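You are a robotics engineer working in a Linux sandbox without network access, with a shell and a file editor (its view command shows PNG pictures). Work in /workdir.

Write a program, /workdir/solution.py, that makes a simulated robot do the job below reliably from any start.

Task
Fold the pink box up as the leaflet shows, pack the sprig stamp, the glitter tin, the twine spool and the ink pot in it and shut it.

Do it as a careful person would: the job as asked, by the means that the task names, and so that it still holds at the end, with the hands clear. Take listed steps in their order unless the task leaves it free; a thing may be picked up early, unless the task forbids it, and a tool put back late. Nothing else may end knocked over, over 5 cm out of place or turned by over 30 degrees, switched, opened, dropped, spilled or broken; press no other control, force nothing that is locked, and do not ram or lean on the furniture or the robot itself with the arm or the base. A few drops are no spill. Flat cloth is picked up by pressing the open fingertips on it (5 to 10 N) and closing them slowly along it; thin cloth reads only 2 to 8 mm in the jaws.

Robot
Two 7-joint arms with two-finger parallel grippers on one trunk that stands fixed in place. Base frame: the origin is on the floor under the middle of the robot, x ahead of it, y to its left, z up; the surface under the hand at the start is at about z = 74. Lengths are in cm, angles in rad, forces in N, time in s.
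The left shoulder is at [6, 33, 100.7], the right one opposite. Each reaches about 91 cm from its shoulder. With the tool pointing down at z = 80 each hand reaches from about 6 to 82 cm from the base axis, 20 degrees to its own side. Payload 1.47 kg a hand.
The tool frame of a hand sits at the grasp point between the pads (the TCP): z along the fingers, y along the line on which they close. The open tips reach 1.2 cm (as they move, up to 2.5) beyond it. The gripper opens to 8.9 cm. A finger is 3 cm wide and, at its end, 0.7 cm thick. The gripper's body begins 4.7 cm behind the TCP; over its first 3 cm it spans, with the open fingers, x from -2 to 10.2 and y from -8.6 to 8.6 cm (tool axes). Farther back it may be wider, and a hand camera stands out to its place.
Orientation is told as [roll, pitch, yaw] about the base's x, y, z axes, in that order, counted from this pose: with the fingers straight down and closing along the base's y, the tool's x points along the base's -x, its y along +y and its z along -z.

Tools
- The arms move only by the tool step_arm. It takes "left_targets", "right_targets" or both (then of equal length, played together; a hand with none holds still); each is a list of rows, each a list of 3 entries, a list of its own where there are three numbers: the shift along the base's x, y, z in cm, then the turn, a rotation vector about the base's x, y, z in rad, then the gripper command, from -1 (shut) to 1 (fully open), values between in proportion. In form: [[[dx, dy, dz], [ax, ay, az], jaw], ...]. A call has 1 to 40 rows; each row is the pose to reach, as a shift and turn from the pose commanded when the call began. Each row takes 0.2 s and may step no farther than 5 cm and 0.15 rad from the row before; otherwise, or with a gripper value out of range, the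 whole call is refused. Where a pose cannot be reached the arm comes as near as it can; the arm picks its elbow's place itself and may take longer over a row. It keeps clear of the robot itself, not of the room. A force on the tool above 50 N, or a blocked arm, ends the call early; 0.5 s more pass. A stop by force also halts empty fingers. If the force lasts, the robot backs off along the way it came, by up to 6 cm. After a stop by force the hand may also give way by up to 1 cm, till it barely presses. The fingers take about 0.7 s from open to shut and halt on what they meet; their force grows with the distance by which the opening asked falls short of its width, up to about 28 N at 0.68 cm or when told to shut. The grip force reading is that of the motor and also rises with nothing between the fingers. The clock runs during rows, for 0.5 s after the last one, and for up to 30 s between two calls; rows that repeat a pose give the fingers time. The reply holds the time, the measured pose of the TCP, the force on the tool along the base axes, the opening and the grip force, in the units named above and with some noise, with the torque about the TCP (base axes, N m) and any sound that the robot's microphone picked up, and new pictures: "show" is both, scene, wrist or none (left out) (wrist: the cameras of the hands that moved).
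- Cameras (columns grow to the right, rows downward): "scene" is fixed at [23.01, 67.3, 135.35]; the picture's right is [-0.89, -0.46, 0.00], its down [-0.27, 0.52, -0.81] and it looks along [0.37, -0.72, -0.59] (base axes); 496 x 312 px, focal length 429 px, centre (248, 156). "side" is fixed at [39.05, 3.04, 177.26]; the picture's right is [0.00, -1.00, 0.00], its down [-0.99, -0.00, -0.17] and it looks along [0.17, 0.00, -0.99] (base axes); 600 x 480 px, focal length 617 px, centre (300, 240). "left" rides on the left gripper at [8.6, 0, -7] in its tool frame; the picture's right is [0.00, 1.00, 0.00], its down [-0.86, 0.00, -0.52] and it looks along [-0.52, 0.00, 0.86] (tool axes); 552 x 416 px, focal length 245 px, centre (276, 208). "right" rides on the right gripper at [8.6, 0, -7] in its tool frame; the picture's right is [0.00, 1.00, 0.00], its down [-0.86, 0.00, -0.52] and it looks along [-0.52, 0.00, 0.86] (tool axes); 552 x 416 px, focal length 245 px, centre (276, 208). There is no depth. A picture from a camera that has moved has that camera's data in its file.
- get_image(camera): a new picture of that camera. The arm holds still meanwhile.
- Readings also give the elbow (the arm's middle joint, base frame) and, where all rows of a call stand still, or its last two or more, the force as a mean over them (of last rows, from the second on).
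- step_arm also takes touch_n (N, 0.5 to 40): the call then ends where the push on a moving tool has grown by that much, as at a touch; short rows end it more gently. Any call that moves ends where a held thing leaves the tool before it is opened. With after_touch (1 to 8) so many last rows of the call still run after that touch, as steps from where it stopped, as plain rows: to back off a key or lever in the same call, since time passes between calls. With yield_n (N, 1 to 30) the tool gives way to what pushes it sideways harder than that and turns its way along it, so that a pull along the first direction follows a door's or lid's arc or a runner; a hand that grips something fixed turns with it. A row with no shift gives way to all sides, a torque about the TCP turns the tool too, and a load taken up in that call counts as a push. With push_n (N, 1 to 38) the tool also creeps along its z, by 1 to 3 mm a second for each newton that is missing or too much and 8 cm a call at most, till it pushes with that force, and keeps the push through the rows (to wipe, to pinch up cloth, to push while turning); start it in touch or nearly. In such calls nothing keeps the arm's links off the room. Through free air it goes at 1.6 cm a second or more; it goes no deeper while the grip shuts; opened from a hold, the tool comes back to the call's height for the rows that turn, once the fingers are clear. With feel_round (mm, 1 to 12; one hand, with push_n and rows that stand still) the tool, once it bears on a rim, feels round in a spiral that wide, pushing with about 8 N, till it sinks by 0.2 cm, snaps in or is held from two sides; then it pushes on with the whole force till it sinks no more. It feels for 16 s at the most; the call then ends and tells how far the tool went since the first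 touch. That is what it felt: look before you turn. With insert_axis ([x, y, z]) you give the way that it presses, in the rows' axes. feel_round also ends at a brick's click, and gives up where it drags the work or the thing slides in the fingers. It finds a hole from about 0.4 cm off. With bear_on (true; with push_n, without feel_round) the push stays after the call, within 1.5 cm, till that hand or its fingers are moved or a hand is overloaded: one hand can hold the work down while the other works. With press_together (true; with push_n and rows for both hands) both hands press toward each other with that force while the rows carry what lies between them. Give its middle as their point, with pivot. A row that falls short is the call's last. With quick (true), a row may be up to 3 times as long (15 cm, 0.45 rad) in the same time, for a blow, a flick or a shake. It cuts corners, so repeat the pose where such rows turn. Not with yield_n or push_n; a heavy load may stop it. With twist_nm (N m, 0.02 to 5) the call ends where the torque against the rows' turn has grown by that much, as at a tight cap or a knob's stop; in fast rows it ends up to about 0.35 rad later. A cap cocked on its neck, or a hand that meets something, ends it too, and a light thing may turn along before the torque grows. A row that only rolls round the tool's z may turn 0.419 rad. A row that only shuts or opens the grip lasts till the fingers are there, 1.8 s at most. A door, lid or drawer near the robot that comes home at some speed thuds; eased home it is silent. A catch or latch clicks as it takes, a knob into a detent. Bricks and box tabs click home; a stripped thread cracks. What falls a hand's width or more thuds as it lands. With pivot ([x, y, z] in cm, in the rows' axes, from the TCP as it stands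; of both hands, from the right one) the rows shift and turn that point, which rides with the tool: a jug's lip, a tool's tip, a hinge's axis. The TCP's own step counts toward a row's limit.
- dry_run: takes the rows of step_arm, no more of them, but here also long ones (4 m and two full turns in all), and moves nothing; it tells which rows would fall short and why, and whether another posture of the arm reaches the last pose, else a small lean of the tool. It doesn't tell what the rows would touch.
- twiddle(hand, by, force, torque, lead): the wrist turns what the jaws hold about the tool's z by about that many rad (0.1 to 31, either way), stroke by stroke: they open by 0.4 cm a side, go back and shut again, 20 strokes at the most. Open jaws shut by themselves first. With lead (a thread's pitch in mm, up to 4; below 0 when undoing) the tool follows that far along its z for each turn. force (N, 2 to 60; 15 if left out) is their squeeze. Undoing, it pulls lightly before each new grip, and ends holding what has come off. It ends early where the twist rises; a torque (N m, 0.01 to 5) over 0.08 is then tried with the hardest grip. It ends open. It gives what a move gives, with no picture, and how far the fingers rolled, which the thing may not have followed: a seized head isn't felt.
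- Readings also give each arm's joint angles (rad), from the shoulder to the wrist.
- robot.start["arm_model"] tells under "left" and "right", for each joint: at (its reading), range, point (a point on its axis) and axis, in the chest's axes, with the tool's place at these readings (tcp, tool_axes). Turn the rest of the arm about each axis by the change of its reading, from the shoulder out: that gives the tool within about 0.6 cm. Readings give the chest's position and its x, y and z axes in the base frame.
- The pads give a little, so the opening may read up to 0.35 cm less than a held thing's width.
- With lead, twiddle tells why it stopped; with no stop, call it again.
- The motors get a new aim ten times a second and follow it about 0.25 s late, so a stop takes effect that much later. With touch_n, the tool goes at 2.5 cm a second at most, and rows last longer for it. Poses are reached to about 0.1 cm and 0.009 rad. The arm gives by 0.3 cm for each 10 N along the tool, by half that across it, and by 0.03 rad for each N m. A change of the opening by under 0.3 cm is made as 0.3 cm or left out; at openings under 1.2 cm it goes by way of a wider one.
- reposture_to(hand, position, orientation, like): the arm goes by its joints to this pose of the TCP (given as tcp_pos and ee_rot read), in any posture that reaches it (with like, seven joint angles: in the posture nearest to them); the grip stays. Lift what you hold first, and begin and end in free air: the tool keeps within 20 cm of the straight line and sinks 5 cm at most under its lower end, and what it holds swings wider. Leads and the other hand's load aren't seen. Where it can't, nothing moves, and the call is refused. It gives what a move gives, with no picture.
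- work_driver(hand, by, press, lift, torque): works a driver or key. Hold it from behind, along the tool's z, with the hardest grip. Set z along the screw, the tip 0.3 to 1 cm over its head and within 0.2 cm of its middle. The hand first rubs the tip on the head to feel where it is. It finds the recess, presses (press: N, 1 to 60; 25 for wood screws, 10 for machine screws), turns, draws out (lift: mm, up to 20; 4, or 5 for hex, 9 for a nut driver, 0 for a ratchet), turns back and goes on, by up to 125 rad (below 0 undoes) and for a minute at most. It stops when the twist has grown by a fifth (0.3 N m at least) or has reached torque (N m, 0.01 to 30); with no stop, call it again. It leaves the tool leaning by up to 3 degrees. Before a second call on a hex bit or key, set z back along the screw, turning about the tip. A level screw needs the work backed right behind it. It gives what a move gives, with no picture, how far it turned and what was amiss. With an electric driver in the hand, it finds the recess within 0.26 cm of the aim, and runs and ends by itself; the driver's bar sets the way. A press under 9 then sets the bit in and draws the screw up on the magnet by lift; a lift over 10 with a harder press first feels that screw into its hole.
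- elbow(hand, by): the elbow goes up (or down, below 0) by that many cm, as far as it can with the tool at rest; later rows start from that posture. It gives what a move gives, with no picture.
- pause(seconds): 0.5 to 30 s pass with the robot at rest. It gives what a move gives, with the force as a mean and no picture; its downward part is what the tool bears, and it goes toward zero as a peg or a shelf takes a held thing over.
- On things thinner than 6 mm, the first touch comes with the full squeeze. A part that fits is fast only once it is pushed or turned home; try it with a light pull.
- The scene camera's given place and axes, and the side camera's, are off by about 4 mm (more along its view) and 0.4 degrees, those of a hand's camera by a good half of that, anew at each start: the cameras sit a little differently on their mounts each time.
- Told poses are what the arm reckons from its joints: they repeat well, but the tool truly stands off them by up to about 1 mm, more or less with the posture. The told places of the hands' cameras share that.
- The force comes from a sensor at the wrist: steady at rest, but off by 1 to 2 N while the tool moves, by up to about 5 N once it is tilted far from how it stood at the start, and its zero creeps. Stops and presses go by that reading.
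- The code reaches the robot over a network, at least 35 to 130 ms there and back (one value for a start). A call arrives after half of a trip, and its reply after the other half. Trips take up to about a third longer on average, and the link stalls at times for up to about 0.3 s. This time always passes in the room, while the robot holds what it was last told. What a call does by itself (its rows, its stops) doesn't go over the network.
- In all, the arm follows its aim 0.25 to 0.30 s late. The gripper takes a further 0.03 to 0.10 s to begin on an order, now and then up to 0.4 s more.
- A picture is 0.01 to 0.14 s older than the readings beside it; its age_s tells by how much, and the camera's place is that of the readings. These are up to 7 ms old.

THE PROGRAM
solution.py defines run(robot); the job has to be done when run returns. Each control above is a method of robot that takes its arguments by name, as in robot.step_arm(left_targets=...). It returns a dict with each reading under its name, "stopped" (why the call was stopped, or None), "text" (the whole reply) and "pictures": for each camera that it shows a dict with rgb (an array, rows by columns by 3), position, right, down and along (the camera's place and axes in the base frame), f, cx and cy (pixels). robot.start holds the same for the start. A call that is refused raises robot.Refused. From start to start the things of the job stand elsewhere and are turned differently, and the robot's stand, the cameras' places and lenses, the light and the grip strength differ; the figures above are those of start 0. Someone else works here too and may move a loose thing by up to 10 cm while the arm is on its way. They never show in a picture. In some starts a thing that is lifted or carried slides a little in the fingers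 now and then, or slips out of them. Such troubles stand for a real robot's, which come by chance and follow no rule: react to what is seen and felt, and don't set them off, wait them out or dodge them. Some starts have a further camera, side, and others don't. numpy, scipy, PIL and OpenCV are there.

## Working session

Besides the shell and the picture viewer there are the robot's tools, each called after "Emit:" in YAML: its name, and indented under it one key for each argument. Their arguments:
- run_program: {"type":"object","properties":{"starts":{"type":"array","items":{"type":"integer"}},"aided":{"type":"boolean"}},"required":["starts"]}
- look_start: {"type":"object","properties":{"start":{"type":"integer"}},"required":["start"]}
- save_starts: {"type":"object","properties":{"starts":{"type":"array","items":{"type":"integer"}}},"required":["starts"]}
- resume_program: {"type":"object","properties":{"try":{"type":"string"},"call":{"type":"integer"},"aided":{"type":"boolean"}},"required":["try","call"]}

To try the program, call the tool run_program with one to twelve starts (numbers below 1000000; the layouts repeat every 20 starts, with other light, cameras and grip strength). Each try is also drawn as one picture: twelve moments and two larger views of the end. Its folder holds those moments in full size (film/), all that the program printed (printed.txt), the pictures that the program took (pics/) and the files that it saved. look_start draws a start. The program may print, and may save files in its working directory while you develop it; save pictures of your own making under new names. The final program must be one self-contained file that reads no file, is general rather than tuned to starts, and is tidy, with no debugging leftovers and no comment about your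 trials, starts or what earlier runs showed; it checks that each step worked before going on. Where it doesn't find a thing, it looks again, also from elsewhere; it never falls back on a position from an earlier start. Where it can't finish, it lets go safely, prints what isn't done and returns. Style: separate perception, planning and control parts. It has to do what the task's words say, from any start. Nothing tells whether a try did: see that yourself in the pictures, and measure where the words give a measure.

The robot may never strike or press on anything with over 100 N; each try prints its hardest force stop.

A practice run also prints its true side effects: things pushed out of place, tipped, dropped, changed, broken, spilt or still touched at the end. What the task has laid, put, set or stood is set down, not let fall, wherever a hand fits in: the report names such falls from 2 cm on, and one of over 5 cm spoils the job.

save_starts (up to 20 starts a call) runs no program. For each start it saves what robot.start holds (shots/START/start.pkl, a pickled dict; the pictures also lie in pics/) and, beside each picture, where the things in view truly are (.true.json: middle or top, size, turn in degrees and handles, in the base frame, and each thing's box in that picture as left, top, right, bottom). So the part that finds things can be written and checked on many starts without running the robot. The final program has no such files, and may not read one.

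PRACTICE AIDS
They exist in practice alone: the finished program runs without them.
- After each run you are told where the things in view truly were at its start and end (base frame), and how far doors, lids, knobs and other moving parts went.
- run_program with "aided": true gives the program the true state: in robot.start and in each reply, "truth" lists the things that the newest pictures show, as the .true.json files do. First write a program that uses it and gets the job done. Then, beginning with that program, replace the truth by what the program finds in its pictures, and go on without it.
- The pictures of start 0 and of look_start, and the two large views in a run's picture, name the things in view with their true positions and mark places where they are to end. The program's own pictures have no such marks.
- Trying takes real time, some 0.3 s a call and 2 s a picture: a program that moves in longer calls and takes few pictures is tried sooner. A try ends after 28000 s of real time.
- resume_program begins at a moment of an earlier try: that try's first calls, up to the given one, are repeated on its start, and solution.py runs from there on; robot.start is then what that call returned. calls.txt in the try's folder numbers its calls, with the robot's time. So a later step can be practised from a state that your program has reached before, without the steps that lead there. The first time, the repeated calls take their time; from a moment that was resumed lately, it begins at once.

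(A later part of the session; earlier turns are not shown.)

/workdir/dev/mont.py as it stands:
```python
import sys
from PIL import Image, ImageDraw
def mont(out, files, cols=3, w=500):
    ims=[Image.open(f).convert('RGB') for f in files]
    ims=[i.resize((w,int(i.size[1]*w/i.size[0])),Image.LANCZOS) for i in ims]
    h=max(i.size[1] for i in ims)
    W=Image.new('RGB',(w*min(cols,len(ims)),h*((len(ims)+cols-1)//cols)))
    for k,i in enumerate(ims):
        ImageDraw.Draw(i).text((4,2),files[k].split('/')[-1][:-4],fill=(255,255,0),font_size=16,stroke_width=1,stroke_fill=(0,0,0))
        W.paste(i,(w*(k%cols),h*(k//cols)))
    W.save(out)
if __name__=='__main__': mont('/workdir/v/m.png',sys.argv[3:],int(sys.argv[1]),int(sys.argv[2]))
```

Emit:
run_program:
  starts: [102,103,104,105,106,107,108,109,110,111]

```text
start 102: the program ran to its end; ended at 992 s after 459 calls; force stops 0; side effects: none; picture: runs/091_start102/film.png
truly, at the start (base frame, cm): pink box middle [45.3, 9.8, 74.1], turned -165.0 degrees; sprig stamp middle [57.6, -39.5, 75.1], turned 161.0 degrees; pink box inside top [45.4, 9.6, 74.3], turned -165.0 degrees; glitter tin middle [73.2, 34.6, 75.0], turned -118.0 degrees; twine spool middle [66.6, -26.3, 75.0], turned -157.0 degrees; ink pot middle [49.7, 40.0, 75.0], turned -156.0 degrees; pink box wall top middle [41.9, 22.3, 74.1], turned to -0.0 degrees (shut 90.0, open 0.0); pink box inner wall middle [41.2, 24.8, 74.1], turned to 0.0 degrees (shut 90.0, open 0.0); pink box front wall middle [42.6, 19.8, 74.1], turned to -0.0 degrees (shut 90.0, open 0.0); pink box left front ear middle [53.0, 23.0, 74.1], turned to -0.0 degrees (shut 90.0, open 0.0); pink box right front ear middle [32.0, 17.2, 74.1],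 turned to -0.0 degrees (shut 90.0, open 0.0); pink box right lid wing middle [41.2, -12.7, 74.1], turned to 0.0 degrees (shut 90.0, open 0.0); pink box lid middle [50.7, -9.8, 74.1], turned to 0.0 degrees (shut 90.0, open 0.0); pink box back wall middle [48.1, -0.3, 74.1], turned to -0.0 degrees (shut 90.0, open 0.0); pink box left side middle [55.8, 12.7, 74.1], turned to 0.0 degrees (shut 90.0, open 0.0); pink box right back ear middle [37.5, -3.1, 74.1], turned to 0.0 degrees (shut 90.0, open 0.0)
truly, at the end (base frame, cm): pink box middle [45.6, 7.6, 74.1], turned 180.0 degrees; sprig stamp middle [49.1, 4.6, 75.4], turned 180.0 degrees; pink box inside top [45.6, 7.4, 74.3], turned 180.0 degrees; twine spool middle [41.9, 10.4, 75.3], turned 167.0 degrees; pink box wall top middle [45.6, 15.4, 78.7], turned to 89.1 degrees (shut 90.0, open 0.0); pink box front wall middle [45.6, 15.8, 76.4], turned to 89.3 degrees (shut 90.0, open 0.0); pink box inner wall middle [45.6, 15.0, 76.4], turned to 90.0 degrees (shut 90.0, open 0.0); pink box lid flap middle [45.6, 14.6, 76.2], turned to 85.0 degrees (shut 90.0, open 0.0); pink box left front ear middle [51.4, 15.4, 76.4], turned to 89.6 degrees (shut 90.0, open 0.0); pink box lid middle [45.6, 6.9, 78.3], turned to 94.6 degrees (shut 90.0, open 0.0); pink box right side middle [36.9, 7.6, 76.4], turned to 89.5 degrees (shut 90.0, open 0.0); pink box right lid wing middle [37.5, 7.2, 76.6], turned to 93.6 degrees (shut 90.0, open 0.0); pink box left lid wing middle [53.7, 7.1, 76.6], turned to 91.5 degrees (shut 90.0, open 0.0); pink box left side middle [54.2, 7.5, 76.4], turned to 89.5 degrees (shut 90.0, open 0.0); pink box right back ear middle [39.4, -0.2, 76.4], turned to 89.8 degrees (shut 90.0, open 0.0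); pink box back wall middle [45.5, -0.7, 76.4], turned to 87.6 degrees (shut 90.0, open 0.0)
truly, parts that move: pink box wall top turns from 90 (shut) to 0 (open) degrees: -0 at the start, -0 to 93.8 on the way, 89.1 at the end; pink box inner wall turns from 90 (shut) to 0 (open) degrees: 0 at the start, -1 to 114.7 on the way, 90 at the end; pink box front wall turns from 90 (shut) to 0 (open) degrees: -0 at the start, -0 to 90.5 on the way, 89.3 at the end; pink box left front ear turns from 90 (shut) to 0 (open) degrees: -0 at the start, -0 to 151.3 on the way, 89.6 at the end; pink box right front ear turns from 90 (shut) to 0 (open) degrees: -0 at the start, -0 to 150.6 on the way, 89.6 at the end; pink box right lid wing turns from 90 (shut) to 0 (open) degrees: 0 at the start, 0 to 157.4 on the way, 93.6 at the end; pink box lid turns from 90 (shut) to 0 (open) degrees: 0 at the start, -0.8 to 94.6 on the way, 94.6 at the end; pink box back wall turns from 90 (shut) to 0 (open) degrees: -0 at the start, -0.1 to 90.6 on the way, 87.6 at the end
The box is folded, packed and shut.

start 103: the program ran to its end; ended at 1005 s after 471 calls; force stops 0; side effects: none; picture: runs/091_start103/film.png
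truly, at the start (base frame, cm): pink box middle [48.9, 0.7, 74.1], turned 9.0 degrees; sprig stamp middle [74.0, -37.1, 75.1], turned 151.0 degrees; pink box inside top [48.8, 0.9, 74.3], turned 9.0 degrees; glitter tin middle [68.0, 3.6, 75.0], turned -170.0 degrees; twine spool middle [54.7, -28.9, 75.0], turned -58.0 degrees; ink pot middle [71.4, 31.8, 75.0], turned 12.0 degrees; pink box lid middle [45.6, 20.8, 74.1], turned to 0.0 degrees (shut 90.0, open 0.0); pink box back wall middle [47.2, 11.0, 74.1], turned to -0.0 degrees (shut 90.0, open 0.0); pink box left lid wing middle [35.8, 19.5, 74.1], turned to 0.0 degrees (shut 90.0, open 0.0); pink box left back ear middle [36.5, 9.2, 74.1], turned to 0.0 degrees (shut 90.0, open 0.0); pink box right lid wing middle [55.4, 22.6, 74.1], turned to 0.0 degrees (shut 90.0, open 0.0); pink box lid flap middle [44.1, 30.1, 74.1], turned to 0.0 degrees (shut 90.0, open 0.0); pink box left front ear middle [39.8, -11.6, 74.1], turned to -0.0 degrees (shut 90.0, open 0.0); pink box right back ear middle [58.0, 12.7, 74.1], turned to 0.0 degrees (shut 90.0, open 0.0); pink box inner wall middle [51.3, -14.7, 74.1], turned to 0.0 degrees (shut 90.0, open 0.0); pink box wall top middle [50.9, -12.1, 74.1], turned to -0.0 degrees (shut 90.0, open 0.0)
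truly, at the end (base frame, cm): pink box middle [54.9, -5.3, 74.1], turned 1.0 degrees; sprig stamp middle [58.3, -2.3, 75.4], turned -179.0 degrees; pink box inside top [54.9, -5.1, 74.3], turned 1.0 degrees; glitter tin middle [51.3, -2.5, 75.3], turned -152.0 degrees; twine spool middle [51.4, -8.1, 75.3], turned -85.0 degrees; ink pot middle [58.7, -7.9, 75.4], turned 32.0 degrees; pink box wall top middle [55.1, -13.1, 78.7], turned to 86.7 degrees (shut 90.0, open 0.0); pink box left front ear middle [49.3, -13.2, 76.4], turned to 89.6 degrees (shut 90.0, open 0.0); pink box front wall middle [55.1, -13.4, 76.4], turned to 89.4 degrees (shut 90.0, open 0.0); pink box inner wall middle [55.1, -12.7, 76.5], turned to 92.4 degrees (shut 90.0, open 0.0); pink box lid flap middle [55.1, -12.3, 76.3], turned to 85.5 degrees (shut 90.0, open 0.0); pink box left side middle [46.2, -5.4, 76.4], turned to 89.5 degrees (shut 90.0, open 0.0); pink box left lid wing middle [46.8, -5.0, 76.7], turned to 92.2 degrees (shut 90.0, open 0.0); pink box lid middle [54.9, -4.6, 78.4], turned to 94.3 degrees (shut 90.0, open 0.0); pink box right front ear middle [60.9, -13.0, 76.4], turned to 89.6 degrees (shut 90.0, open 0.0); pink box left back ear middle [48.6, 2.4, 76.4], turned to 90.0 degrees (shut 90.0, open 0.0)
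truly, parts that move: pink box lid turns from 90 (shut) to 0 (open) degrees: 0 at the start, -0.6 to 94.3 on the way, 94.3 at the end; pink box back wall turns from 90 (shut) to 0 (open) degrees: -0 at the start, -0.1 to 90.6 on the way, 87.7 at the end; pink box left lid wing turns from 90 (shut) to 0 (open) degrees: 0 at the start, 0 to 155 on the way, 92.2 at the end; pink box left back ear turns from 90 (shut) to 0 (open) degrees: 0 at the start, 0 to 150.6 on the way, 90 at the end; pink box right lid wing turns from 90 (shut) to 0 (open) degrees: 0 at the start, 0 to 152.8 on the way, 90.9 at the end; pink box lid flap turns from 90 (shut) to 0 (open) degrees: 0 at the start, 0 to 118.5 on the way, 85.5 at the end; pink box left front ear turns from 90 (shut) to 0 (open) degrees: -0 at the start, -0 to 150.6 on the way, 89.6 at the end; pink box right back ear turns from 90 (shut) to 0 (open) degrees: 0 at the start, 0 to 151.3 on the way, 90 at the end
The box is folded, packed and shut.

start 104: the program ran to its end; ended at 960 s after 445 calls; force stops 0; side effects: none; picture: runs/091_start104/film.png
truly, at the start (base frame, cm): pink box middle [46.2, 12.5, 74.1], turned 180.0 degrees; sprig stamp middle [50.7, -25.9, 75.1], turned -114.0 degrees; pink box inside top [46.2, 12.3, 74.3], turned 180.0 degrees; glitter tin middle [54.2, 34.6, 75.0], turned 50.0 degrees; twine spool middle [60.2, -28.7, 75.0], turned -69.0 degrees; ink pot middle [52.0, 41.9, 75.0], turned 142.0 degrees; pink box inner wall middle [46.3, 28.0, 74.1], turned to 0.0 degrees (shut 90.0, open 0.0); pink box wall top middle [46.3, 25.5, 74.1], turned to -0.0 degrees (shut 90.0, open 0.0); pink box front wall middle [46.3, 22.9, 74.1], turned to -0.0 degrees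 (shut 90.0, open 0.0); pink box right front ear middle [35.4, 23.2, 74.1], turned to -0.0 degrees (shut 90.0, open 0.0); pink box left front ear middle [57.2, 23.1, 74.1], turned to -0.0 degrees (shut 90.0, open 0.0); pink box lid flap middle [46.0, -17.3, 74.1], turned to 0.0 degrees (shut 90.0, open 0.0); pink box lid middle [46.0, -7.9, 74.1], turned to 0.0 degrees (shut 90.0, open 0.0); pink box right side middle [35.3, 12.5, 74.1], turned to 0.0 degrees (shut 90.0, open 0.0); pink box right lid wing middle [36.1, -8.1, 74.1], turned to 0.0 degrees (shut 90.0, open 0.0); pink box left side middle [57.1, 12.4, 74.1], turned to 0.0 degrees (shut 90.0, open 0.0)
truly, at the end (base frame, cm): pink box middle [50.7, 7.2, 74.1], turned -179.0 degrees; sprig stamp middle [54.5, 4.7, 75.4], turned -178.0 degrees; pink box inside top [50.7, 7.0, 74.3], turned -179.0 degrees; glitter tin middle [47.1, 3.9, 75.3], turned 82.0 degrees; ink pot middle [54.4, 10.0, 75.4], turned 163.0 degrees; pink box wall top middle [50.5, 15.1, 78.7], turned to 87.7 degrees (shut 90.0, open 0.0); pink box right front ear middle [44.7, 14.9, 76.4], turned to 89.6 degrees (shut 90.0, open 0.0); pink box front wall middle [50.5, 15.4, 76.4], turned to 89.3 degrees (shut 90.0, open 0.0); pink box inner wall middle [50.5, 14.7, 76.5], turned to 91.3 degrees (shut 90.0, open 0.0); pink box lid flap middle [50.5, 14.2, 76.2], turned to 84.5 degrees (shut 90.0, open 0.0); pink box right side middle [42.1, 7.0, 76.4], turned to 89.6 degrees (shut 90.0, open 0.0); pink box left front ear middle [56.3, 15.2, 76.4], turned to 89.6 degrees (shut 90.0, open 0.0); pink box lid middle [50.7, 6.5, 78.3], turned to 95.1 degrees (shut 90.0, open 0.0); pink box right lid wing middle [42.7, 6.5, 76.6], turned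 to 95.0 degrees (shut 90.0, open 0.0); pink box right back ear middle [44.8, -0.8, 76.4], turned to 89.4 degrees (shut 90.0, open 0.0); pink box left lid wing middle [58.8, 6.9, 76.6], turned to 92.9 degrees (shut 90.0, open 0.0)
truly, parts that move: pink box inner wall turns from 90 (shut) to 0 (open) degrees: 0 at the start, -0.8 to 109.4 on the way, 91.3 at the end; pink box wall top turns from 90 (shut) to 0 (open) degrees: -0 at the start, -0 to 98.7 on the way, 87.7 at the end; pink box front wall turns from 90 (shut) to 0 (open) degrees: -0 at the start, -0 to 90.5 on the way, 89.3 at the end; pink box right front ear turns from 90 (shut) to 0 (open) degrees: -0 at the start, -0 to 150.5 on the way, 89.6 at the end; pink box left front ear turns from 90 (shut) to 0 (open) degrees: -0 at the start, -0 to 149.5 on the way, 89.6 at the end; pink box lid flap turns from 90 (shut) to 0 (open) degrees: 0 at the start, 0 to 114.4 on the way, 84.5 at the end; pink box lid turns from 90 (shut) to 0 (open) degrees: 0 at the start, -0.8 to 95.1 on the way, 95.1 at the end; pink box right side turns from 90 (shut) to 0 (open) degrees: 0 at the start, 0 to 92 on the way, 89.6 at the end
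The box is folded, packed and shut.

start 105: the program ran to its end; ended at 943 s after 453 calls; force stops 0; side effects: none; picture: runs/091_start105/film.png
truly, at the start (base frame, cm): pink box middle [51.8, 15.5, 74.1], turned -179.0 degrees; sprig stamp middle [55.8, -28.5, 75.1], turned -11.0 degrees; pink box inside top [51.8, 15.3, 74.3], turned -179.0 degrees; glitter tin middle [77.4, 23.5, 75.0], turned 177.0 degrees; twine spool middle [73.5, -31.7, 75.0], turned -19.0 degrees; ink pot middle [59.2, 40.3, 75.0], turned -58.0 degrees; pink box right lid wing middle [42.4, -5.4, 74.1], turned to 0.0 degrees (shut 90.0, open 0.0); pink box lid flap middle [52.5, -14.3, 74.1], turned to 0.0 degrees (shut 90.0, open 0.0); pink box lid middle [52.3, -4.8, 74.1], turned to 0.0 degrees (shut 90.0, open 0.0); pink box right back ear middle [41.2, 4.9, 74.1], turned to 0.0 degrees (shut 90.0, open 0.0); pink box back wall middle [52.1, 5.0, 74.1], turned to -0.0 degrees (shut 90.0, open 0.0); pink box left lid wing middle [62.2, -4.9, 74.1], turned to 0.0 degrees (shut 90.0, open 0.0); pink box right front ear middle [40.7, 25.9, 74.1], turned to -0.0 degrees (shut 90.0, open 0.0); pink box wall top middle [51.5, 28.5, 74.1], turned to -0.0 degrees (shut 90.0, open 0.0); pink box front wall middle [51.6, 25.9, 74.1], turned to -0.0 degrees (shut 90.0, open 0.0); pink box inner wall middle [51.5, 31.0, 74.1], turned to 0.0 degrees (shut 90.0, open 0.0)
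truly, at the end (base frame, cm): pink box middle [50.1, 7.7, 74.1], turned 178.0 degrees; sprig stamp middle [53.4, 5.0, 75.4], turned -1.0 degrees; pink box inside top [50.1, 7.5, 74.3], turned 178.0 degrees; glitter tin middle [46.5, 4.4, 75.3], turned -152.0 degrees; twine spool middle [46.5, 11.0, 75.3], turned -51.0 degrees; ink pot middle [54.1, 10.2, 75.4], turned -37.0 degrees; pink box wall top middle [50.3, 15.5, 78.7], turned to 87.9 degrees (shut 90.0, open 0.0); pink box right front ear middle [44.5, 15.7, 76.4], turned to 89.6 degrees (shut 90.0, open 0.0); pink box front wall middle [50.4, 15.9, 76.4], turned to 89.3 degrees (shut 90.0, open 0.0); pink box inner wall middle [50.3, 15.2, 76.5], turned to 91.2 degrees (shut 90.0, open 0.0); pink box lid flap middle [50.3, 14.7, 76.3], turned to 84.9 degrees (shut 90.0, open 0.0); pink box right side middle [41.5, 7.9, 76.4], turned to 89.5 degrees (shut 90.0, open 0.0); pink box right lid wing middle [42.0, 7.4, 76.6], turned to 93.6 degrees (shut 90.0, open 0.0); pink box lid middle [50.1, 7.0, 78.4], turned to 94.7 degrees (shut 90.0, open 0.0); pink box left front ear middle [56.2, 15.4, 76.4], turned to 89.6 degrees (shut 90.0, open 0.0); pink box left lid wing middle [58.3, 7.0, 76.6], turned to 89.6 degrees (shut 90.0, open 0.0)
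truly, parts that move: pink box right lid wing turns from 90 (shut) to 0 (open) degrees: 0 at the start, 0 to 157.6 on the way, 93.6 at the end; pink box lid flap turns from 90 (shut) to 0 (open) degrees: 0 at the start, 0 to 113.5 on the way, 84.9 at the end; pink box lid turns from 90 (shut) to 0 (open) degrees: 0 at the start, -0.7 to 94.7 on the way, 94.7 at the end; pink box right back ear turns from 90 (shut) to 0 (open) degrees: 0 at the start, 0 to 149.8 on the way, 89.4 at the end; pink box back wall turns from 90 (shut) to 0 (open) degrees: -0 at the start, -0.1 to 90.6 on the way, 87.4 at the end; pink box left lid wing turns from 90 (shut) to 0 (open) degrees: 0 at the start, 0 to 150.6 on the way, 89.6 at the end; pink box right front ear turns from 90 (shut) to 0 (open) degrees: -0 at the start, -0 to 148.1 on the way, 89.6 at the end; pink box wall top turns from 90 (shut) to 0 (open) degrees: -0 at the start, -0 to 98.1 on the way, 87.9 at the end
The box is folded, packed and shut.

start 106: the program ran to its end; ended at 1059 s after 498 calls; force stops 0; side effects: none; picture: runs/091_start106/film.png
truly, at the start (base frame, cm): pink box middle [43.4, 7.6, 74.1], turned 167.0 degrees; sprig stamp middle [51.3, -28.5, 75.1], turned -169.0 degrees; pink box inside top [43.4, 7.4, 74.3], turned 167.0 degrees; glitter tin middle [33.1, 27.0, 75.0], turned 173.0 degrees; twine spool middle [58.2, -26.9, 75.0], turned -92.0 degrees; ink pot middle [66.3, 33.3, 75.0], turned -145.0 degrees; pink box left lid wing middle [48.3, -14.8, 74.1], turned to 0.0 degrees (shut 90.0, open 0.0); pink box front wall middle [45.9, 17.7, 74.1], turned to -0.0 degrees (shut 90.0, open 0.0); pink box wall top middle [46.5, 20.3, 74.1], turned to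 -0.0 degrees (shut 90.0, open 0.0); pink box left back ear middle [51.6, -5.0, 74.1], turned to 0.0 degrees (shut 90.0, open 0.0); pink box inner wall middle [47.1, 22.7, 74.1], turned to 0.0 degrees (shut 90.0, open 0.0); pink box lid middle [38.7, -12.2, 74.1], turned to 0.0 degrees (shut 90.0, open 0.0); pink box right front ear middle [35.3, 20.5, 74.1], turned to -0.0 degrees (shut 90.0, open 0.0); pink box back wall middle [41.0, -2.5, 74.1], turned to -0.0 degrees (shut 90.0, open 0.0); pink box right side middle [32.8, 10.1, 74.1], turned to 0.0 degrees (shut 90.0, open 0.0); pink box lid flap middle [36.5, -21.4, 74.1], turned to 0.0 degrees (shut 90.0, open 0.0)
truly, at the end (base frame, cm): pink box middle [45.8, 7.8, 74.1], turned -180.0 degrees; sprig stamp middle [49.5, 5.1, 75.4], turned -180.0 degrees; pink box inside top [45.8, 7.7, 74.3], turned -180.0 degrees; glitter tin middle [41.9, 4.5, 75.3], turned -159.0 degrees; twine spool middle [42.3, 10.6, 75.3], turned -135.0 degrees; ink pot middle [49.3, 10.5, 75.4], turned -91.0 degrees; pink box wall top middle [45.8, 15.7, 78.7], turned to 88.6 degrees (shut 90.0, open 0.0); pink box right front ear middle [39.9, 15.7, 76.4], turned to 89.6 degrees (shut 90.0, open 0.0); pink box front wall middle [45.8, 16.0, 76.4], turned to 89.3 degrees (shut 90.0, open 0.0); pink box inner wall middle [45.8, 15.3, 76.5], turned to 90.5 degrees (shut 90.0, open 0.0); pink box lid flap middle [45.8, 14.9, 76.3], turned to 85.1 degrees (shut 90.0, open 0.0); pink box left front ear middle [51.6, 15.7, 76.4], turned to 89.6 degrees (shut 90.0, open 0.0); pink box lid middle [45.8, 7.1, 78.4], turned to 94.5 degrees (shut 90.0, open 0.0); pink box right lid wing middle [37.7, 7.4, 76.6], turned to 94.9 degrees (shut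 90.0, open 0.0); pink box right side middle [37.1, 7.8, 76.4], turned to 89.5 degrees (shut 90.0, open 0.0); pink box left lid wing middle [53.9, 7.4, 76.6], turned to 92.8 degrees (shut 90.0, open 0.0)
truly, parts that move: pink box left lid wing turns from 90 (shut) to 0 (open) degrees: 0 at the start, 0 to 155.6 on the way, 92.8 at the end; pink box front wall turns from 90 (shut) to 0 (open) degrees: -0 at the start, -0 to 90.5 on the way, 89.3 at the end; pink box wall top turns from 90 (shut) to 0 (open) degrees: -0 at the start, -0 to 92.9 on the way, 88.6 at the end; pink box left back ear turns from 90 (shut) to 0 (open) degrees: 0 at the start, 0 to 148.5 on the way, 89.6 at the end; pink box inner wall turns from 90 (shut) to 0 (open) degrees: 0 at the start, -0.2 to 116.5 on the way, 90.5 at the end; pink box lid turns from 90 (shut) to 0 (open) degrees: 0 at the start, -0.8 to 94.5 on the way, 94.5 at the end; pink box right front ear turns from 90 (shut) to 0 (open) degrees: -0 at the start, -0 to 150.6 on the way, 89.6 at the end; pink box back wall turns from 90 (shut) to 0 (open) degrees: -0 at the start, -0.1 to 90.6 on the way, 87.6 at the end
The box is folded, packed and shut.

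start 107: the program ran to its end; ended at 981 s after 469 calls; force stops 0; side effects: none; picture: runs/091_start107/film.png
truly, at the start (base frame, cm): pink box middle [39.0, -2.5, 74.1], turned 173.0 degrees; sprig stamp middle [56.5, 0.7, 75.1], turned 175.0 degrees; pink box inside top [39.0, -2.7, 74.3], turned 173.0 degrees; glitter tin middle [60.8, 34.0, 75.0], turned -115.0 degrees; twine spool middle [52.6, -20.1, 75.0], turned 68.0 degrees; ink pot middle [45.7, 31.6, 75.0], turned 129.0 degrees; pink box left back ear middle [48.5, -14.2, 74.1], turned to 0.0 degrees (shut 90.0, open 0.0); pink box back wall middle [37.7, -12.9, 74.1], turned to -0.0 degrees (shut 90.0, open 0.0); pink box left side middle [49.8, -3.9, 74.1], turned to 0.0 degrees (shut 90.0, open 0.0); pink box left lid wing middle [46.3, -24.2, 74.1], turned to 0.0 degrees (shut 90.0, open 0.0); pink box lid middle [36.4, -22.7, 74.1], turned to 0.0 degrees (shut 90.0, open 0.0); pink box right back ear middle [26.9, -11.4, 74.1], turned to 0.0 degrees (shut 90.0, open 0.0); pink box right side middle [28.2, -1.1, 74.1], turned to 0.0 degrees (shut 90.0, open 0.0); pink box right lid wing middle [26.6, -21.7, 74.1], turned to 0.0 degrees (shut 90.0, open 0.0); pink box left front ear middle [51.2, 6.7, 74.1], turned to -0.0 degrees (shut 90.0, open 0.0); pink box front wall middle [40.3, 7.8, 74.1], turned to -0.0 degrees (shut 90.0, open 0.0)
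truly, at the end (base frame, cm): pink box middle [41.3, 8.5, 74.1], turned -179.0 degrees; sprig stamp middle [44.8, 5.1, 75.4], turned -179.0 degrees; pink box inside top [41.3, 8.3, 74.3], turned -179.0 degrees; glitter tin middle [37.6, 5.1, 75.3], turned -86.0 degrees; twine spool middle [37.7, 11.4, 75.3], turned 31.0 degrees; ink pot middle [44.9, 11.1, 75.4], turned 154.0 degrees; pink box wall top middle [41.3, 16.4, 78.7], turned to 87.2 degrees (shut 90.0, open 0.0); pink box front wall middle [41.3, 16.7, 76.4], turned to 89.3 degrees (shut 90.0, open 0.0); pink box inner wall middle [41.3, 16.0, 76.5], turned to 91.9 degrees (shut 90.0, open 0.0); pink box right front ear middle [35.4, 16.3, 76.4], turned to 89.6 degrees (shut 90.0, open 0.0); pink box lid flap middle [41.3, 15.5, 76.3], turned to 85.2 degrees (shut 90.0, open 0.0); pink box left front ear middle [47.1, 16.4, 76.4], turned to 89.6 degrees (shut 90.0, open 0.0); pink box lid middle [41.3, 7.8, 78.4], turned to 94.5 degrees (shut 90.0, open 0.0); pink box right lid wing middle [33.3, 8.0, 76.6], turned to 95.7 degrees (shut 90.0, open 0.0); pink box right side middle [32.7, 8.4, 76.4], turned to 89.5 degrees (shut 90.0, open 0.0); pink box left lid wing middle [49.4, 8.1, 76.6], turned to 93.0 degrees (shut 90.0, open 0.0)
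truly, parts that move: pink box left back ear turns from 90 (shut) to 0 (open) degrees: 0 at the start, 0 to 150.6 on the way, 89.4 at the end; pink box back wall turns from 90 (shut) to 0 (open) degrees: -0 at the start, -0.2 to 90.6 on the way, 87.6 at the end; pink box left side turns from 90 (shut) to 0 (open) degrees: 0 at the start, 0 to 92 on the way, 89.5 at the end; pink box left lid wing turns from 90 (shut) to 0 (open) degrees: 0 at the start, 0 to 155.8 on the way, 93 at the end; pink box lid turns from 90 (shut) to 0 (open) degrees: 0 at the start, -0.6 to 94.5 on the way, 94.5 at the end; pink box right back ear turns from 90 (shut) to 0 (open) degrees: 0 at the start, 0 to 150.5 on the way, 89.4 at the end; pink box right side turns from 90 (shut) to 0 (open) degrees: 0 at the start, 0 to 92.1 on the way, 89.5 at the end; pink box right lid wing turns from 90 (shut) to 0 (open) degrees: 0 at the start, 0 to 160.4 on the way, 95.7 at the end
The box is folded, packed and shut.

start 108: the program ran to its end; ended at 1027 s after 480 calls; force stops 0; side effects: none; picture: runs/091_start108/film.png
truly, at the start (base frame, cm): pink box middle [46.4, 11.1, 74.1], turned 143.0 degrees; sprig stamp middle [60.8, -29.8, 75.1], turned 123.0 degrees; pink box inside top [46.3, 11.0, 74.3], turned 143.0 degrees; glitter tin middle [74.5, 34.5, 75.0], turned 6.0 degrees; twine spool middle [45.4, -23.0, 75.0], turned -50.0 degrees; ink pot middle [60.5, 29.6, 75.0], turned -115.0 degrees; pink box left lid wing middle [41.9, -11.3, 74.1], turned to 0.0 degrees (shut 90.0, open 0.0); pink box left back ear middle [48.9, -3.7, 74.1], turned to 0.0 degrees (shut 90.0, open 0.0); pink box lid middle [34.2, -5.1, 74.1], turned to -0.0 degrees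 (shut 90.0, open 0.0); pink box lid flap middle [28.5, -12.7, 74.1], turned to 0.0 degrees (shut 90.0, open 0.0); pink box right front ear middle [44.2, 26.2, 74.1], turned to -0.0 degrees (shut 90.0, open 0.0); pink box right side middle [37.7, 17.7, 74.1], turned to 0.0 degrees (shut 90.0, open 0.0); pink box back wall middle [40.1, 2.8, 74.1], turned to -0.0 degrees (shut 90.0, open 0.0); pink box front wall middle [52.7, 19.4, 74.1], turned to -0.0 degrees (shut 90.0, open 0.0); pink box wall top middle [54.3, 21.5, 74.1], turned to -0.0 degrees (shut 90.0, open 0.0); pink box inner wall middle [55.8, 23.5, 74.1], turned to 0.0 degrees (shut 90.0, open 0.0)
truly, at the end (base frame, cm): pink box middle [49.6, 7.1, 74.1], turned 180.0 degrees; sprig stamp middle [52.9, 4.0, 75.4], turned 179.0 degrees; pink box inside top [49.6, 6.9, 74.3], turned 180.0 degrees; glitter tin middle [46.2, 4.0, 75.3], turned 34.0 degrees; twine spool middle [45.9, 10.1, 75.3], turned -70.0 degrees; ink pot middle [53.6, 10.0, 75.4], turned -82.0 degrees; pink box wall top middle [49.7, 14.9, 78.7], turned to 88.9 degrees (shut 90.0, open 0.0); pink box right front ear middle [43.9, 15.0, 76.4], turned to 89.6 degrees (shut 90.0, open 0.0); pink box front wall middle [49.7, 15.3, 76.4], turned to 89.3 degrees (shut 90.0, open 0.0); pink box inner wall middle [49.7, 14.6, 76.4], turned to 90.2 degrees (shut 90.0, open 0.0); pink box lid flap middle [49.7, 14.1, 76.3], turned to 85.1 degrees (shut 90.0, open 0.0); pink box left front ear middle [55.5, 14.9, 76.4], turned to 89.6 degrees (shut 90.0, open 0.0); pink box lid middle [49.6, 6.4, 78.4], turned to 94.5 degrees (shut 90.0, open 0.0); pink box right side middle [41.0, 7.1, 76.4], turned to 89.5 degrees (shut 90.0, open 0.0);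 pink box right lid wing middle [41.6, 6.7, 76.6], turned to 94.9 degrees (shut 90.0, open 0.0); pink box right back ear middle [43.5, -0.7, 76.4], turned to 89.6 degrees (shut 90.0, open 0.0)
truly, parts that move: pink box left lid wing turns from 90 (shut) to 0 (open) degrees: 0 at the start, 0 to 151.3 on the way, 90 at the end; pink box left back ear turns from 90 (shut) to 0 (open) degrees: 0 at the start, 0 to 150.8 on the way, 89.6 at the end; pink box lid turns from 90 (shut) to 0 (open) degrees: -0 at the start, -0.7 to 94.5 on the way, 94.5 at the end; pink box lid flap turns from 90 (shut) to 0 (open) degrees: 0 at the start, 0 to 117.5 on the way, 85.1 at the end; pink box right front ear turns from 90 (shut) to 0 (open) degrees: -0 at the start, -0 to 151.2 on the way, 89.6 at the end; pink box right side turns from 90 (shut) to 0 (open) degrees: 0 at the start, 0 to 92 on the way, 89.5 at the end; pink box back wall turns from 90 (shut) to 0 (open) degrees: -0 at the start, -0.1 to 90.6 on the way, 87.5 at the end; pink box front wall turns from 90 (shut) to 0 (open) degrees: -0 at the start, -0 to 90.6 on the way, 89.3 at the end
The box is folded, packed and shut.

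start 109: the program ran to its end; ended at 1070 s after 494 calls; force stops 1, the hardest at 59 N; side effects: none; picture: runs/091_start109/film.png
truly, at the start (base frame, cm): pink box middle [41.5, 0.2, 74.1], turned -19.0 degrees; sprig stamp middle [55.9, -16.8, 75.1], turned -49.0 degrees; pink box inside top [41.5, 0.4, 74.3], turned -19.0 degrees; glitter tin middle [78.2, 25.6, 75.0], turned -30.0 degrees; twine spool middle [34.7, -27.8, 75.0], turned -116.0 degrees; ink pot middle [57.9, 34.9, 75.0], turned -145.0 degrees; pink box right front ear middle [48.2, -13.5, 74.1], turned to -0.0 degrees (shut 90.0, open 0.0); pink box front wall middle [38.0, -9.6, 74.1], turned to -0.0 degrees (shut 90.0, open 0.0); pink box wall top middle [37.2, -12.1, 74.1], turned to -0.0 degrees (shut 90.0, open 0.0); pink box inner wall middle [36.3, -14.5, 74.1], turned to 0.0 degrees (shut 90.0, open 0.0); pink box right side middle [51.8, -3.4, 74.1], turned to 0.0 degrees (shut 90.0, open 0.0); pink box lid middle [48.2, 19.4, 74.1], turned to 0.0 degrees (shut 90.0, open 0.0); pink box left front ear middle [27.7, -6.3, 74.1], turned to -0.0 degrees (shut 90.0, open 0.0); pink box left lid wing middle [39.0, 23.0, 74.1], turned to 0.0 degrees (shut 90.0, open 0.0); pink box lid flap middle [51.4, 28.3, 74.1], turned to 0.0 degrees (shut 90.0, open 0.0); pink box back wall middle [44.9, 10.0, 74.1], turned to -0.0 degrees (shut 90.0, open 0.0)
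truly, at the end (base frame, cm): pink box middle [45.3, -7.8, 74.1], turned 1.0 degrees; pink box inside top [45.3, -7.6, 74.3], turned 1.0 degrees; glitter tin middle [41.4, -5.1, 75.3], turned -6.0 degrees; twine spool middle [42.0, -10.6, 75.3], turned -133.0 degrees; pink box wall top middle [45.5, -15.7, 78.7], turned to 88.7 degrees (shut 90.0, open 0.0); pink box left front ear middle [39.7, -15.8, 76.4], turned to 89.6 degrees (shut 90.0, open 0.0); pink box front wall middle [45.5, -16.0, 76.4], turned to 89.3 degrees (shut 90.0, open 0.0); pink box inner wall middle [45.5, -15.3, 76.5], turned to 90.4 degrees (shut 90.0, open 0.0); pink box lid flap middle [45.5, -14.8, 76.3], turned to 85.1 degrees (shut 90.0, open 0.0); pink box right front ear middle [51.3, -15.5, 76.4], turned to 89.6 degrees (shut 90.0, open 0.0); pink box lid middle [45.3, -7.1, 78.4], turned to 94.6 degrees (shut 90.0, open 0.0); pink box left side middle [36.7, -8.0, 76.4], turned to 89.5 degrees (shut 90.0, open 0.0); pink box left lid wing middle [37.3, -7.5, 76.6], turned to 95.2 degrees (shut 90.0, open 0.0); pink box right lid wing middle [53.5, -7.2, 76.6], turned to 90.1 degrees (shut 90.0, open 0.0); pink box right side middle [54.0, -7.6, 76.4], turned to 89.5 degrees (shut 90.0, open 0.0); pink box left back ear middle [39.0, -0.1, 76.4], turned to 89.8 degrees (shut 90.0, open 0.0)
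truly, parts that move: pink box right front ear turns from 90 (shut) to 0 (open) degrees: -0 at the start, -0 to 150 on the way, 89.6 at the end; pink box front wall turns from 90 (shut) to 0 (open) degrees: -0 at the start, -0 to 90.5 on the way, 89.3 at the end; pink box wall top turns from 90 (shut) to 0 (open) degrees: -0 at the start, -0 to 98.8 on the way, 88.7 at the end; pink box inner wall turns from 90 (shut) to 0 (open) degrees: 0 at the start, -1 to 109.5 on the way, 90.4 at the end; pink box right side turns from 90 (shut) to 0 (open) degrees: 0 at the start, 0 to 92 on the way, 89.5 at the end; pink box lid turns from 90 (shut) to 0 (open) degrees: 0 at the start, -0.6 to 94.6 on the way, 94.6 at the end; pink box left front ear turns from 90 (shut) to 0 (open) degrees: -0 at the start, -0 to 149.6 on the way, 89.6 at the end; pink box left lid wing turns from 90 (shut) to 0 (open) degrees: 0 at the start, 0 to 160 on the way, 95.2 at the end
Could not lay the blank square yet: the twine spool is not where it was
Could not shut the lid yet: stopped in row 8 (right hand): the force on the tool passed its limit at 59 N (the readings are from after the stop); the commanded pose is now the measured one
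The box is folded, packed and shut.

start 110: the program ran to its end; ended at 1132 s after 599 calls; force stops 0; side effects: none; picture: runs/091_start110/film.png
truly, at the start (base frame, cm): pink box middle [56.8, 12.9, 74.1], turned -177.0 degrees; sprig stamp middle [67.4, -38.0, 75.1], turned -50.0 degrees; pink box inside top [56.8, 12.7, 74.3], turned -177.0 degrees; glitter tin middle [60.8, 41.2, 75.0], turned -101.0 degrees; twine spool middle [68.7, -28.3, 75.0], turned -7.0 degrees; ink pot middle [93.1, 31.7, 75.0], turned -117.0 degrees; pink box right front ear middle [45.2, 22.9, 74.1], turned to -0.0 degrees (shut 90.0, open 0.0); pink box right side middle [45.9, 12.2, 74.1], turned to 0.0 degrees (shut 90.0, open 0.0); pink box front wall middle [56.1, 23.3, 74.1], turned to -0.0 degrees (shut 90.0, open 0.0); pink box right lid wing middle [48.1, -8.3, 74.1], turned to 0.0 degrees (shut 90.0, open 0.0); pink box wall top middle [56.0, 25.9, 74.1], turned to -0.0 degrees (shut 90.0, open 0.0); pink box inner wall middle [55.8, 28.4, 74.1], turned to 0.0 degrees (shut 90.0, open 0.0); pink box right back ear middle [46.5, 1.9, 74.1], turned to 0.0 degrees (shut 90.0, open 0.0); pink box back wall middle [57.4, 2.5, 74.1], turned to -0.0 degrees (shut 90.0, open 0.0); pink box lid middle [58.0, -7.4, 74.1], turned to 0.0 degrees (shut 90.0, open 0.0); pink box lid flap middle [58.6, -16.8, 74.1], turned to 0.0 degrees (shut 90.0, open 0.0)
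truly, at the end (base frame, cm): pink box middle [61.3, 4.2, 74.1], turned -178.0 degrees; sprig stamp middle [64.8, 1.4, 75.4], turned 2.0 degrees; pink box inside top [61.3, 4.1, 74.3], turned -178.0 degrees; glitter tin middle [57.8, 1.4, 75.3], turned -79.0 degrees; twine spool middle [57.4, 6.7, 75.3], turned -29.0 degrees; ink pot middle [65.0, 7.5, 75.4], turned -86.0 degrees; pink box right front ear middle [55.3, 11.9, 76.4], turned to 89.6 degrees (shut 90.0, open 0.0); pink box wall top middle [61.1, 12.1, 78.7], turned to 84.0 degrees (shut 90.0, open 0.0); pink box front wall middle [61.1, 12.4, 76.4], turned to 89.4 degrees (shut 90.0, open 0.0); pink box inner wall middle [61.1, 11.7, 76.5], turned to 95.0 degrees (shut 90.0, open 0.0); pink box right side middle [52.7, 4.0, 76.4], turned to 89.4 degrees (shut 90.0, open 0.0); pink box lid flap middle [61.1, 11.3, 76.5], turned to 85.5 degrees (shut 90.0, open 0.0); pink box right lid wing middle [53.3, 3.6, 76.7], turned to 94.3 degrees (shut 90.0, open 0.0); pink box right back ear middle [55.4, -3.8, 76.4], turned to 89.6 degrees (shut 90.0, open 0.0); pink box lid middle [61.3, 3.5, 78.5], turned to 94.1 degrees (shut 90.0, open 0.0)
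truly, parts that move: pink box right front ear turns from 90 (shut) to 0 (open) degrees: -0 at the start, -0 to 151.8 on the way, 89.6 at the end; pink box right side turns from 90 (shut) to 0 (open) degrees: 0 at the start, 0 to 92 on the way, 89.4 at the end; pink box front wall turns from 90 (shut) to 0 (open) degrees: -0 at the start, -0 to 90.5 on the way, 89.4 at the end; pink box right lid wing turns from 90 (shut) to 0 (open) degrees: 0 at the start, 0 to 158.2 on the way, 94.3 at the end; pink box wall top turns from 90 (shut) to 0 (open) degrees: -0 at the start, -0 to 94 on the way, 84 at the end; pink box inner wall turns from 90 (shut) to 0 (open) degrees: 0 at the start, -0.9 to 114.5 on the way, 95 at the end; pink box right back ear turns from 90 (shut) to 0 (open) degrees: 0 at the start, 0 to 151.7 on the way, 89.6 at the end; pink box back wall turns from 90 (shut) to 0 (open) degrees: -0 at the start, -0.1 to 90.6 on the way, 87.3 at the end
The box is folded, packed and shut.

start 111: the program ran to its end; ended at 984 s after 480 calls; force stops 0; side effects: none; picture: runs/091_start111/film.png
truly, at the start (base frame, cm): pink box middle [52.7, 14.3, 74.1], turned -164.0 degrees; sprig stamp middle [50.0, -22.8, 75.1], turned 147.0 degrees; pink box inside top [52.8, 14.2, 74.3], turned -164.0 degrees; glitter tin middle [67.6, 40.6, 75.0], turned 144.0 degrees; twine spool middle [59.0, -23.0, 75.0], turned -32.0 degrees; ink pot middle [69.3, 21.2, 75.0], turned -35.0 degrees; pink box right lid wing middle [48.8, -8.2, 74.1], turned to 0.0 degrees (shut 90.0, open 0.0); pink box right back ear middle [45.1, 1.4, 74.1], turned to 0.0 degrees (shut 90.0, open 0.0); pink box lid flap middle [60.9, -14.3, 74.1], turned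 to 0.0 degrees (shut 90.0, open 0.0); pink box right front ear middle [39.3, 21.6, 74.1], turned to -0.0 degrees (shut 90.0, open 0.0); pink box lid middle [58.3, -5.2, 74.1], turned to 0.0 degrees (shut 90.0, open 0.0); pink box front wall middle [49.8, 24.4, 74.1], turned to -0.0 degrees (shut 90.0, open 0.0); pink box wall top middle [49.1, 26.9, 74.1], turned to -0.0 degrees (shut 90.0, open 0.0); pink box right side middle [42.2, 11.3, 74.1], turned to 0.0 degrees (shut 90.0, open 0.0); pink box inner wall middle [48.4, 29.3, 74.1], turned to 0.0 degrees (shut 90.0, open 0.0); pink box back wall middle [55.6, 4.3, 74.1], turned to -0.0 degrees (shut 90.0, open 0.0)
truly, at the end (base frame, cm): pink box middle [55.5, 5.0, 74.1], turned 178.0 degrees; sprig stamp middle [58.9, 2.2, 75.4], turned 179.0 degrees; pink box inside top [55.5, 4.8, 74.3], turned 178.0 degrees; glitter tin middle [51.8, 1.9, 75.3], turned 165.0 degrees; twine spool middle [52.1, 8.1, 75.3], turned -52.0 degrees; ink pot middle [59.4, 7.6, 75.4], turned -16.0 degrees; pink box right front ear middle [49.9, 13.0, 76.4], turned to 89.6 degrees (shut 90.0, open 0.0); pink box wall top middle [55.7, 12.8, 78.7], turned to 88.1 degrees (shut 90.0, open 0.0); pink box front wall middle [55.7, 13.2, 76.4], turned to 89.3 degrees (shut 90.0, open 0.0); pink box inner wall middle [55.7, 12.5, 76.5], turned to 91.0 degrees (shut 90.0, open 0.0); pink box lid flap middle [55.7, 12.0, 76.3], turned to 85.3 degrees (shut 90.0, open 0.0); pink box right side middle [46.8, 5.2, 76.4], turned to 89.5 degrees (shut 90.0, open 0.0); pink box right lid wing middle [47.4, 4.7, 76.6], turned to 94.1 degrees (shut 90.0, open 0.0); pink box lid middle [55.5, 4.3, 78.4], turned to 94.4 degrees (shut 90.0, open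 0.0); pink box right back ear middle [49.2, -2.7, 76.4], turned to 89.6 degrees (shut 90.0, open 0.0); pink box left front ear middle [61.5, 12.7, 76.4], turned to 89.6 degrees (shut 90.0, open 0.0)
truly, parts that move: pink box right lid wing turns from 90 (shut) to 0 (open) degrees: 0 at the start, 0 to 158.4 on the way, 94.1 at the end; pink box right back ear turns from 90 (shut) to 0 (open) degrees: 0 at the start, 0 to 149.6 on the way, 89.6 at the end; pink box lid flap turns from 90 (shut) to 0 (open) degrees: 0 at the start, 0 to 116 on the way, 85.3 at the end; pink box right front ear turns from 90 (shut) to 0 (open) degrees: -0 at the start, -0 to 150.7 on the way, 89.6 at the end; pink box lid turns from 90 (shut) to 0 (open) degrees: 0 at the start, -0.8 to 94.4 on the way, 94.4 at the end; pink box front wall turns from 90 (shut) to 0 (open) degrees: -0 at the start, -0 to 90.5 on the way, 89.3 at the end; pink box wall top turns from 90 (shut) to 0 (open) degrees: -0 at the start, -0 to 94.1 on the way, 88.1 at the end; pink box right side turns from 90 (shut) to 0 (open) degrees: 0 at the start, 0 to 92 on the way, 89.5 at the end
The box is folded, packed and shut.
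```

```bash
cd /workdir
ls runs/091_start109 runs/091_start109/film; ls runs/091_start109/pics | grep -c png; ls runs/091_start109/pics | grep png | tail -22 | tr '\n' ' '; tail -75 runs/091_start109/calls.txt | tr '\n' ';' | cut -c1-2500
```

```text
runs/091_start109:
calls.txt
film
film.png
pics
printed.txt
solution.py

runs/091_start109/film:
00_0s.png
01_35s.png
02_72s.png
03_115s.png
04_166s.png
05_246s.png
06_309s.png
07_445s.png
08_623s.png
09_782s.png
10_918s.png
11_1070s.png
116
476_right.png 479_left.png 485_right.png 487_right.png 495_left.png 496_right.png 497_left.png 498_right.png 500_right.png 510_left.png 511_right.png 512_left.png 513_right.png 515_right.png 521_left.png 522_right.png 524_right.png 533_right.png 536_right.png 544_left.png 545_right.png 547_right.png 420 907.9 s step_arm;421 908.0 s dry_run;422 911.5 s step_arm;423 911.6 s get_image;424 911.7 s get_image;425 912.3 s dry_run;426 915.2 s step_arm;427 915.3 s get_image;428 917.6 s step_arm;429 919.4 s step_arm;430 921.5 s step_arm;431 922.7 s step_arm;432 922.8 s get_image;433 929.2 s step_arm;434 929.4 s get_image;435 929.6 s dry_run;436 932.0 s step_arm;437 935.2 s step_arm;438 936.5 s step_arm;439 937.9 s step_arm;440 938.1 s dry_run;441 942.0 s step_arm;442 942.1 s get_image;443 942.2 s get_image;444 942.7 s get_image;445 942.8 s get_image;446 949.2 s step_arm;447 949.3 s get_image;448 953.7 s step_arm;449 960.0 s step_arm;450 964.9 s step_arm;451 967.2 s step_arm;452 970.1 s step_arm;453 970.3 s dry_run;454 970.5 s dry_run;455 976.5 s step_arm;456 976.6 s get_image;457 976.8 s get_image;458 979.9 s get_image;459 980.0 s get_image;460 986.3 s step_arm;461 986.4 s get_image;462 991.0 s step_arm;463 993.6 s step_arm;464 995.5 s step_arm;465 995.6 s dry_run;466 1001.3 s step_arm;467 1001.4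 s get_image;468 1001.5 s get_image;469 1007.8 s step_arm;470 1007.9 s get_image;471 1012.3 s step_arm;472 1018.6 s step_arm;473 1023.5 s step_arm;474 1025.7 s step_arm;475 1027.8 s step_arm;476 1029.7 s step_arm;477 1031.7 s step_arm;478 1031.8 s get_image;479 1036.5 s step_arm;480 1038.0 s step_arm;481 1038.1 s get_image;482 1040.7 s step_arm;483 1049.3 s pause;484 1051.0 s step_arm;485 1056.6 s pause;486 1056.7 s dry_run;487 1056.9 s dry_run;488 1062.5 s step_arm;489 1062.7 s get_image;490 1062.8 s get_image;491 1066.2 s step_arm;492 1066.5 s get_image;493 1066.8 s dry_run;494 1069.7 s step_arm;
```

View /workdir/runs/091_start109/film.png

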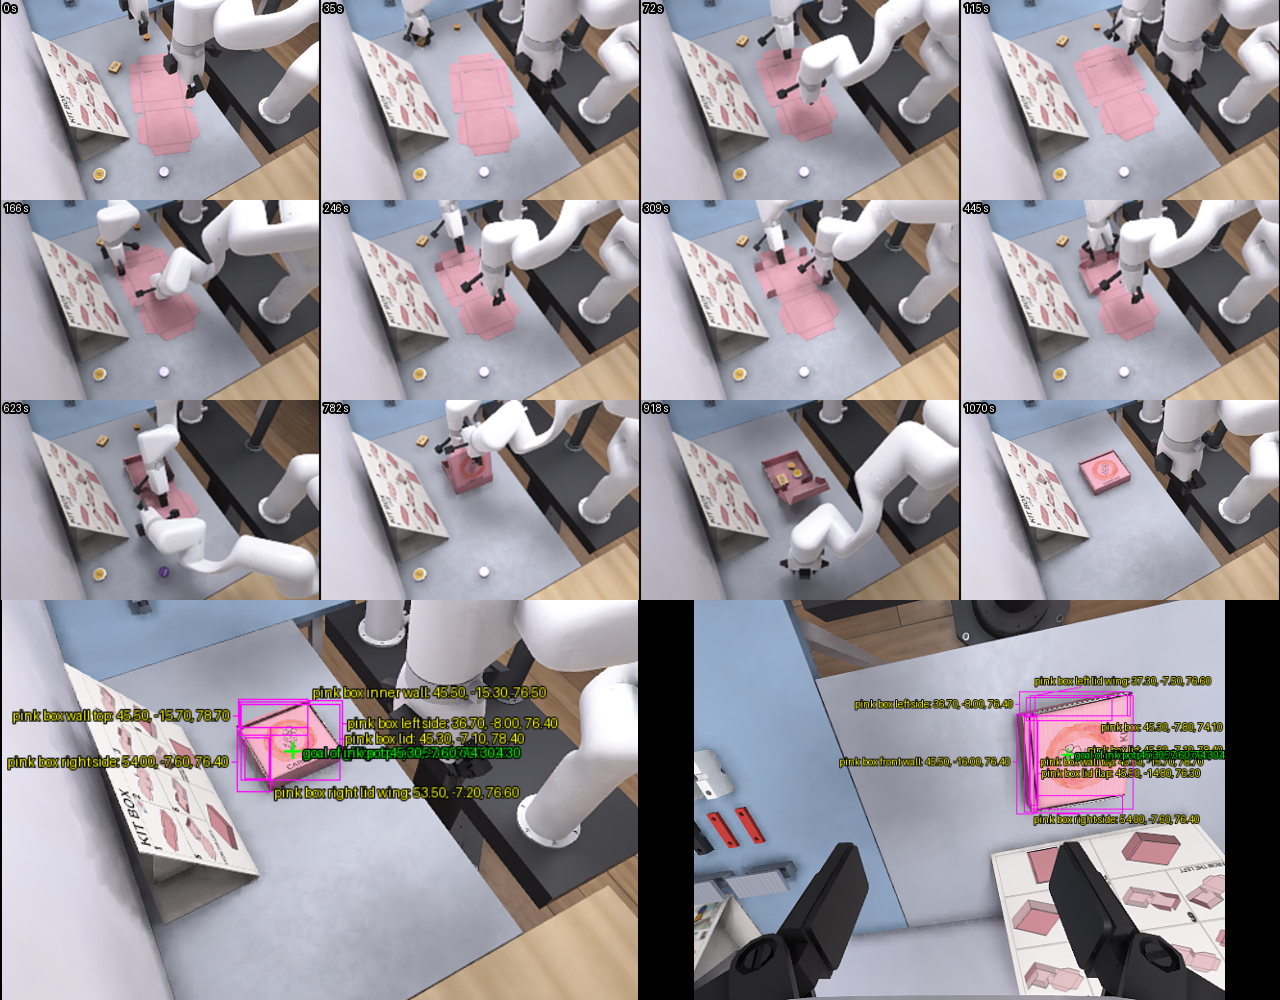

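```bash
cd /workdir; for s in 102 104; do ls runs/091_start$s/pics | grep png | tail -11 | tr '\n' ' '; echo; done; P=runs/091_start109/pics; f(){ ls runs/091_start$1/pics/*.png | tail -$2 | head -1; }; python3 dev/mont.py 3 500 $(f 102 6) $(f 104 6) $P/500_right.png $P/511_right.png $P/513_right.png $P/524_right.png
```

```text
470_right.png 478_left.png 479_right.png 480_left.png 481_right.png 483_left.png 492_left.png 495_left.png 505_left.png 506_right.png 508_left.png 
456_right.png 465_left.png 466_right.png 467_left.png 468_right.png 470_left.png 478_left.png 482_left.png 492_left.png 493_right.png 495_left.png 
```

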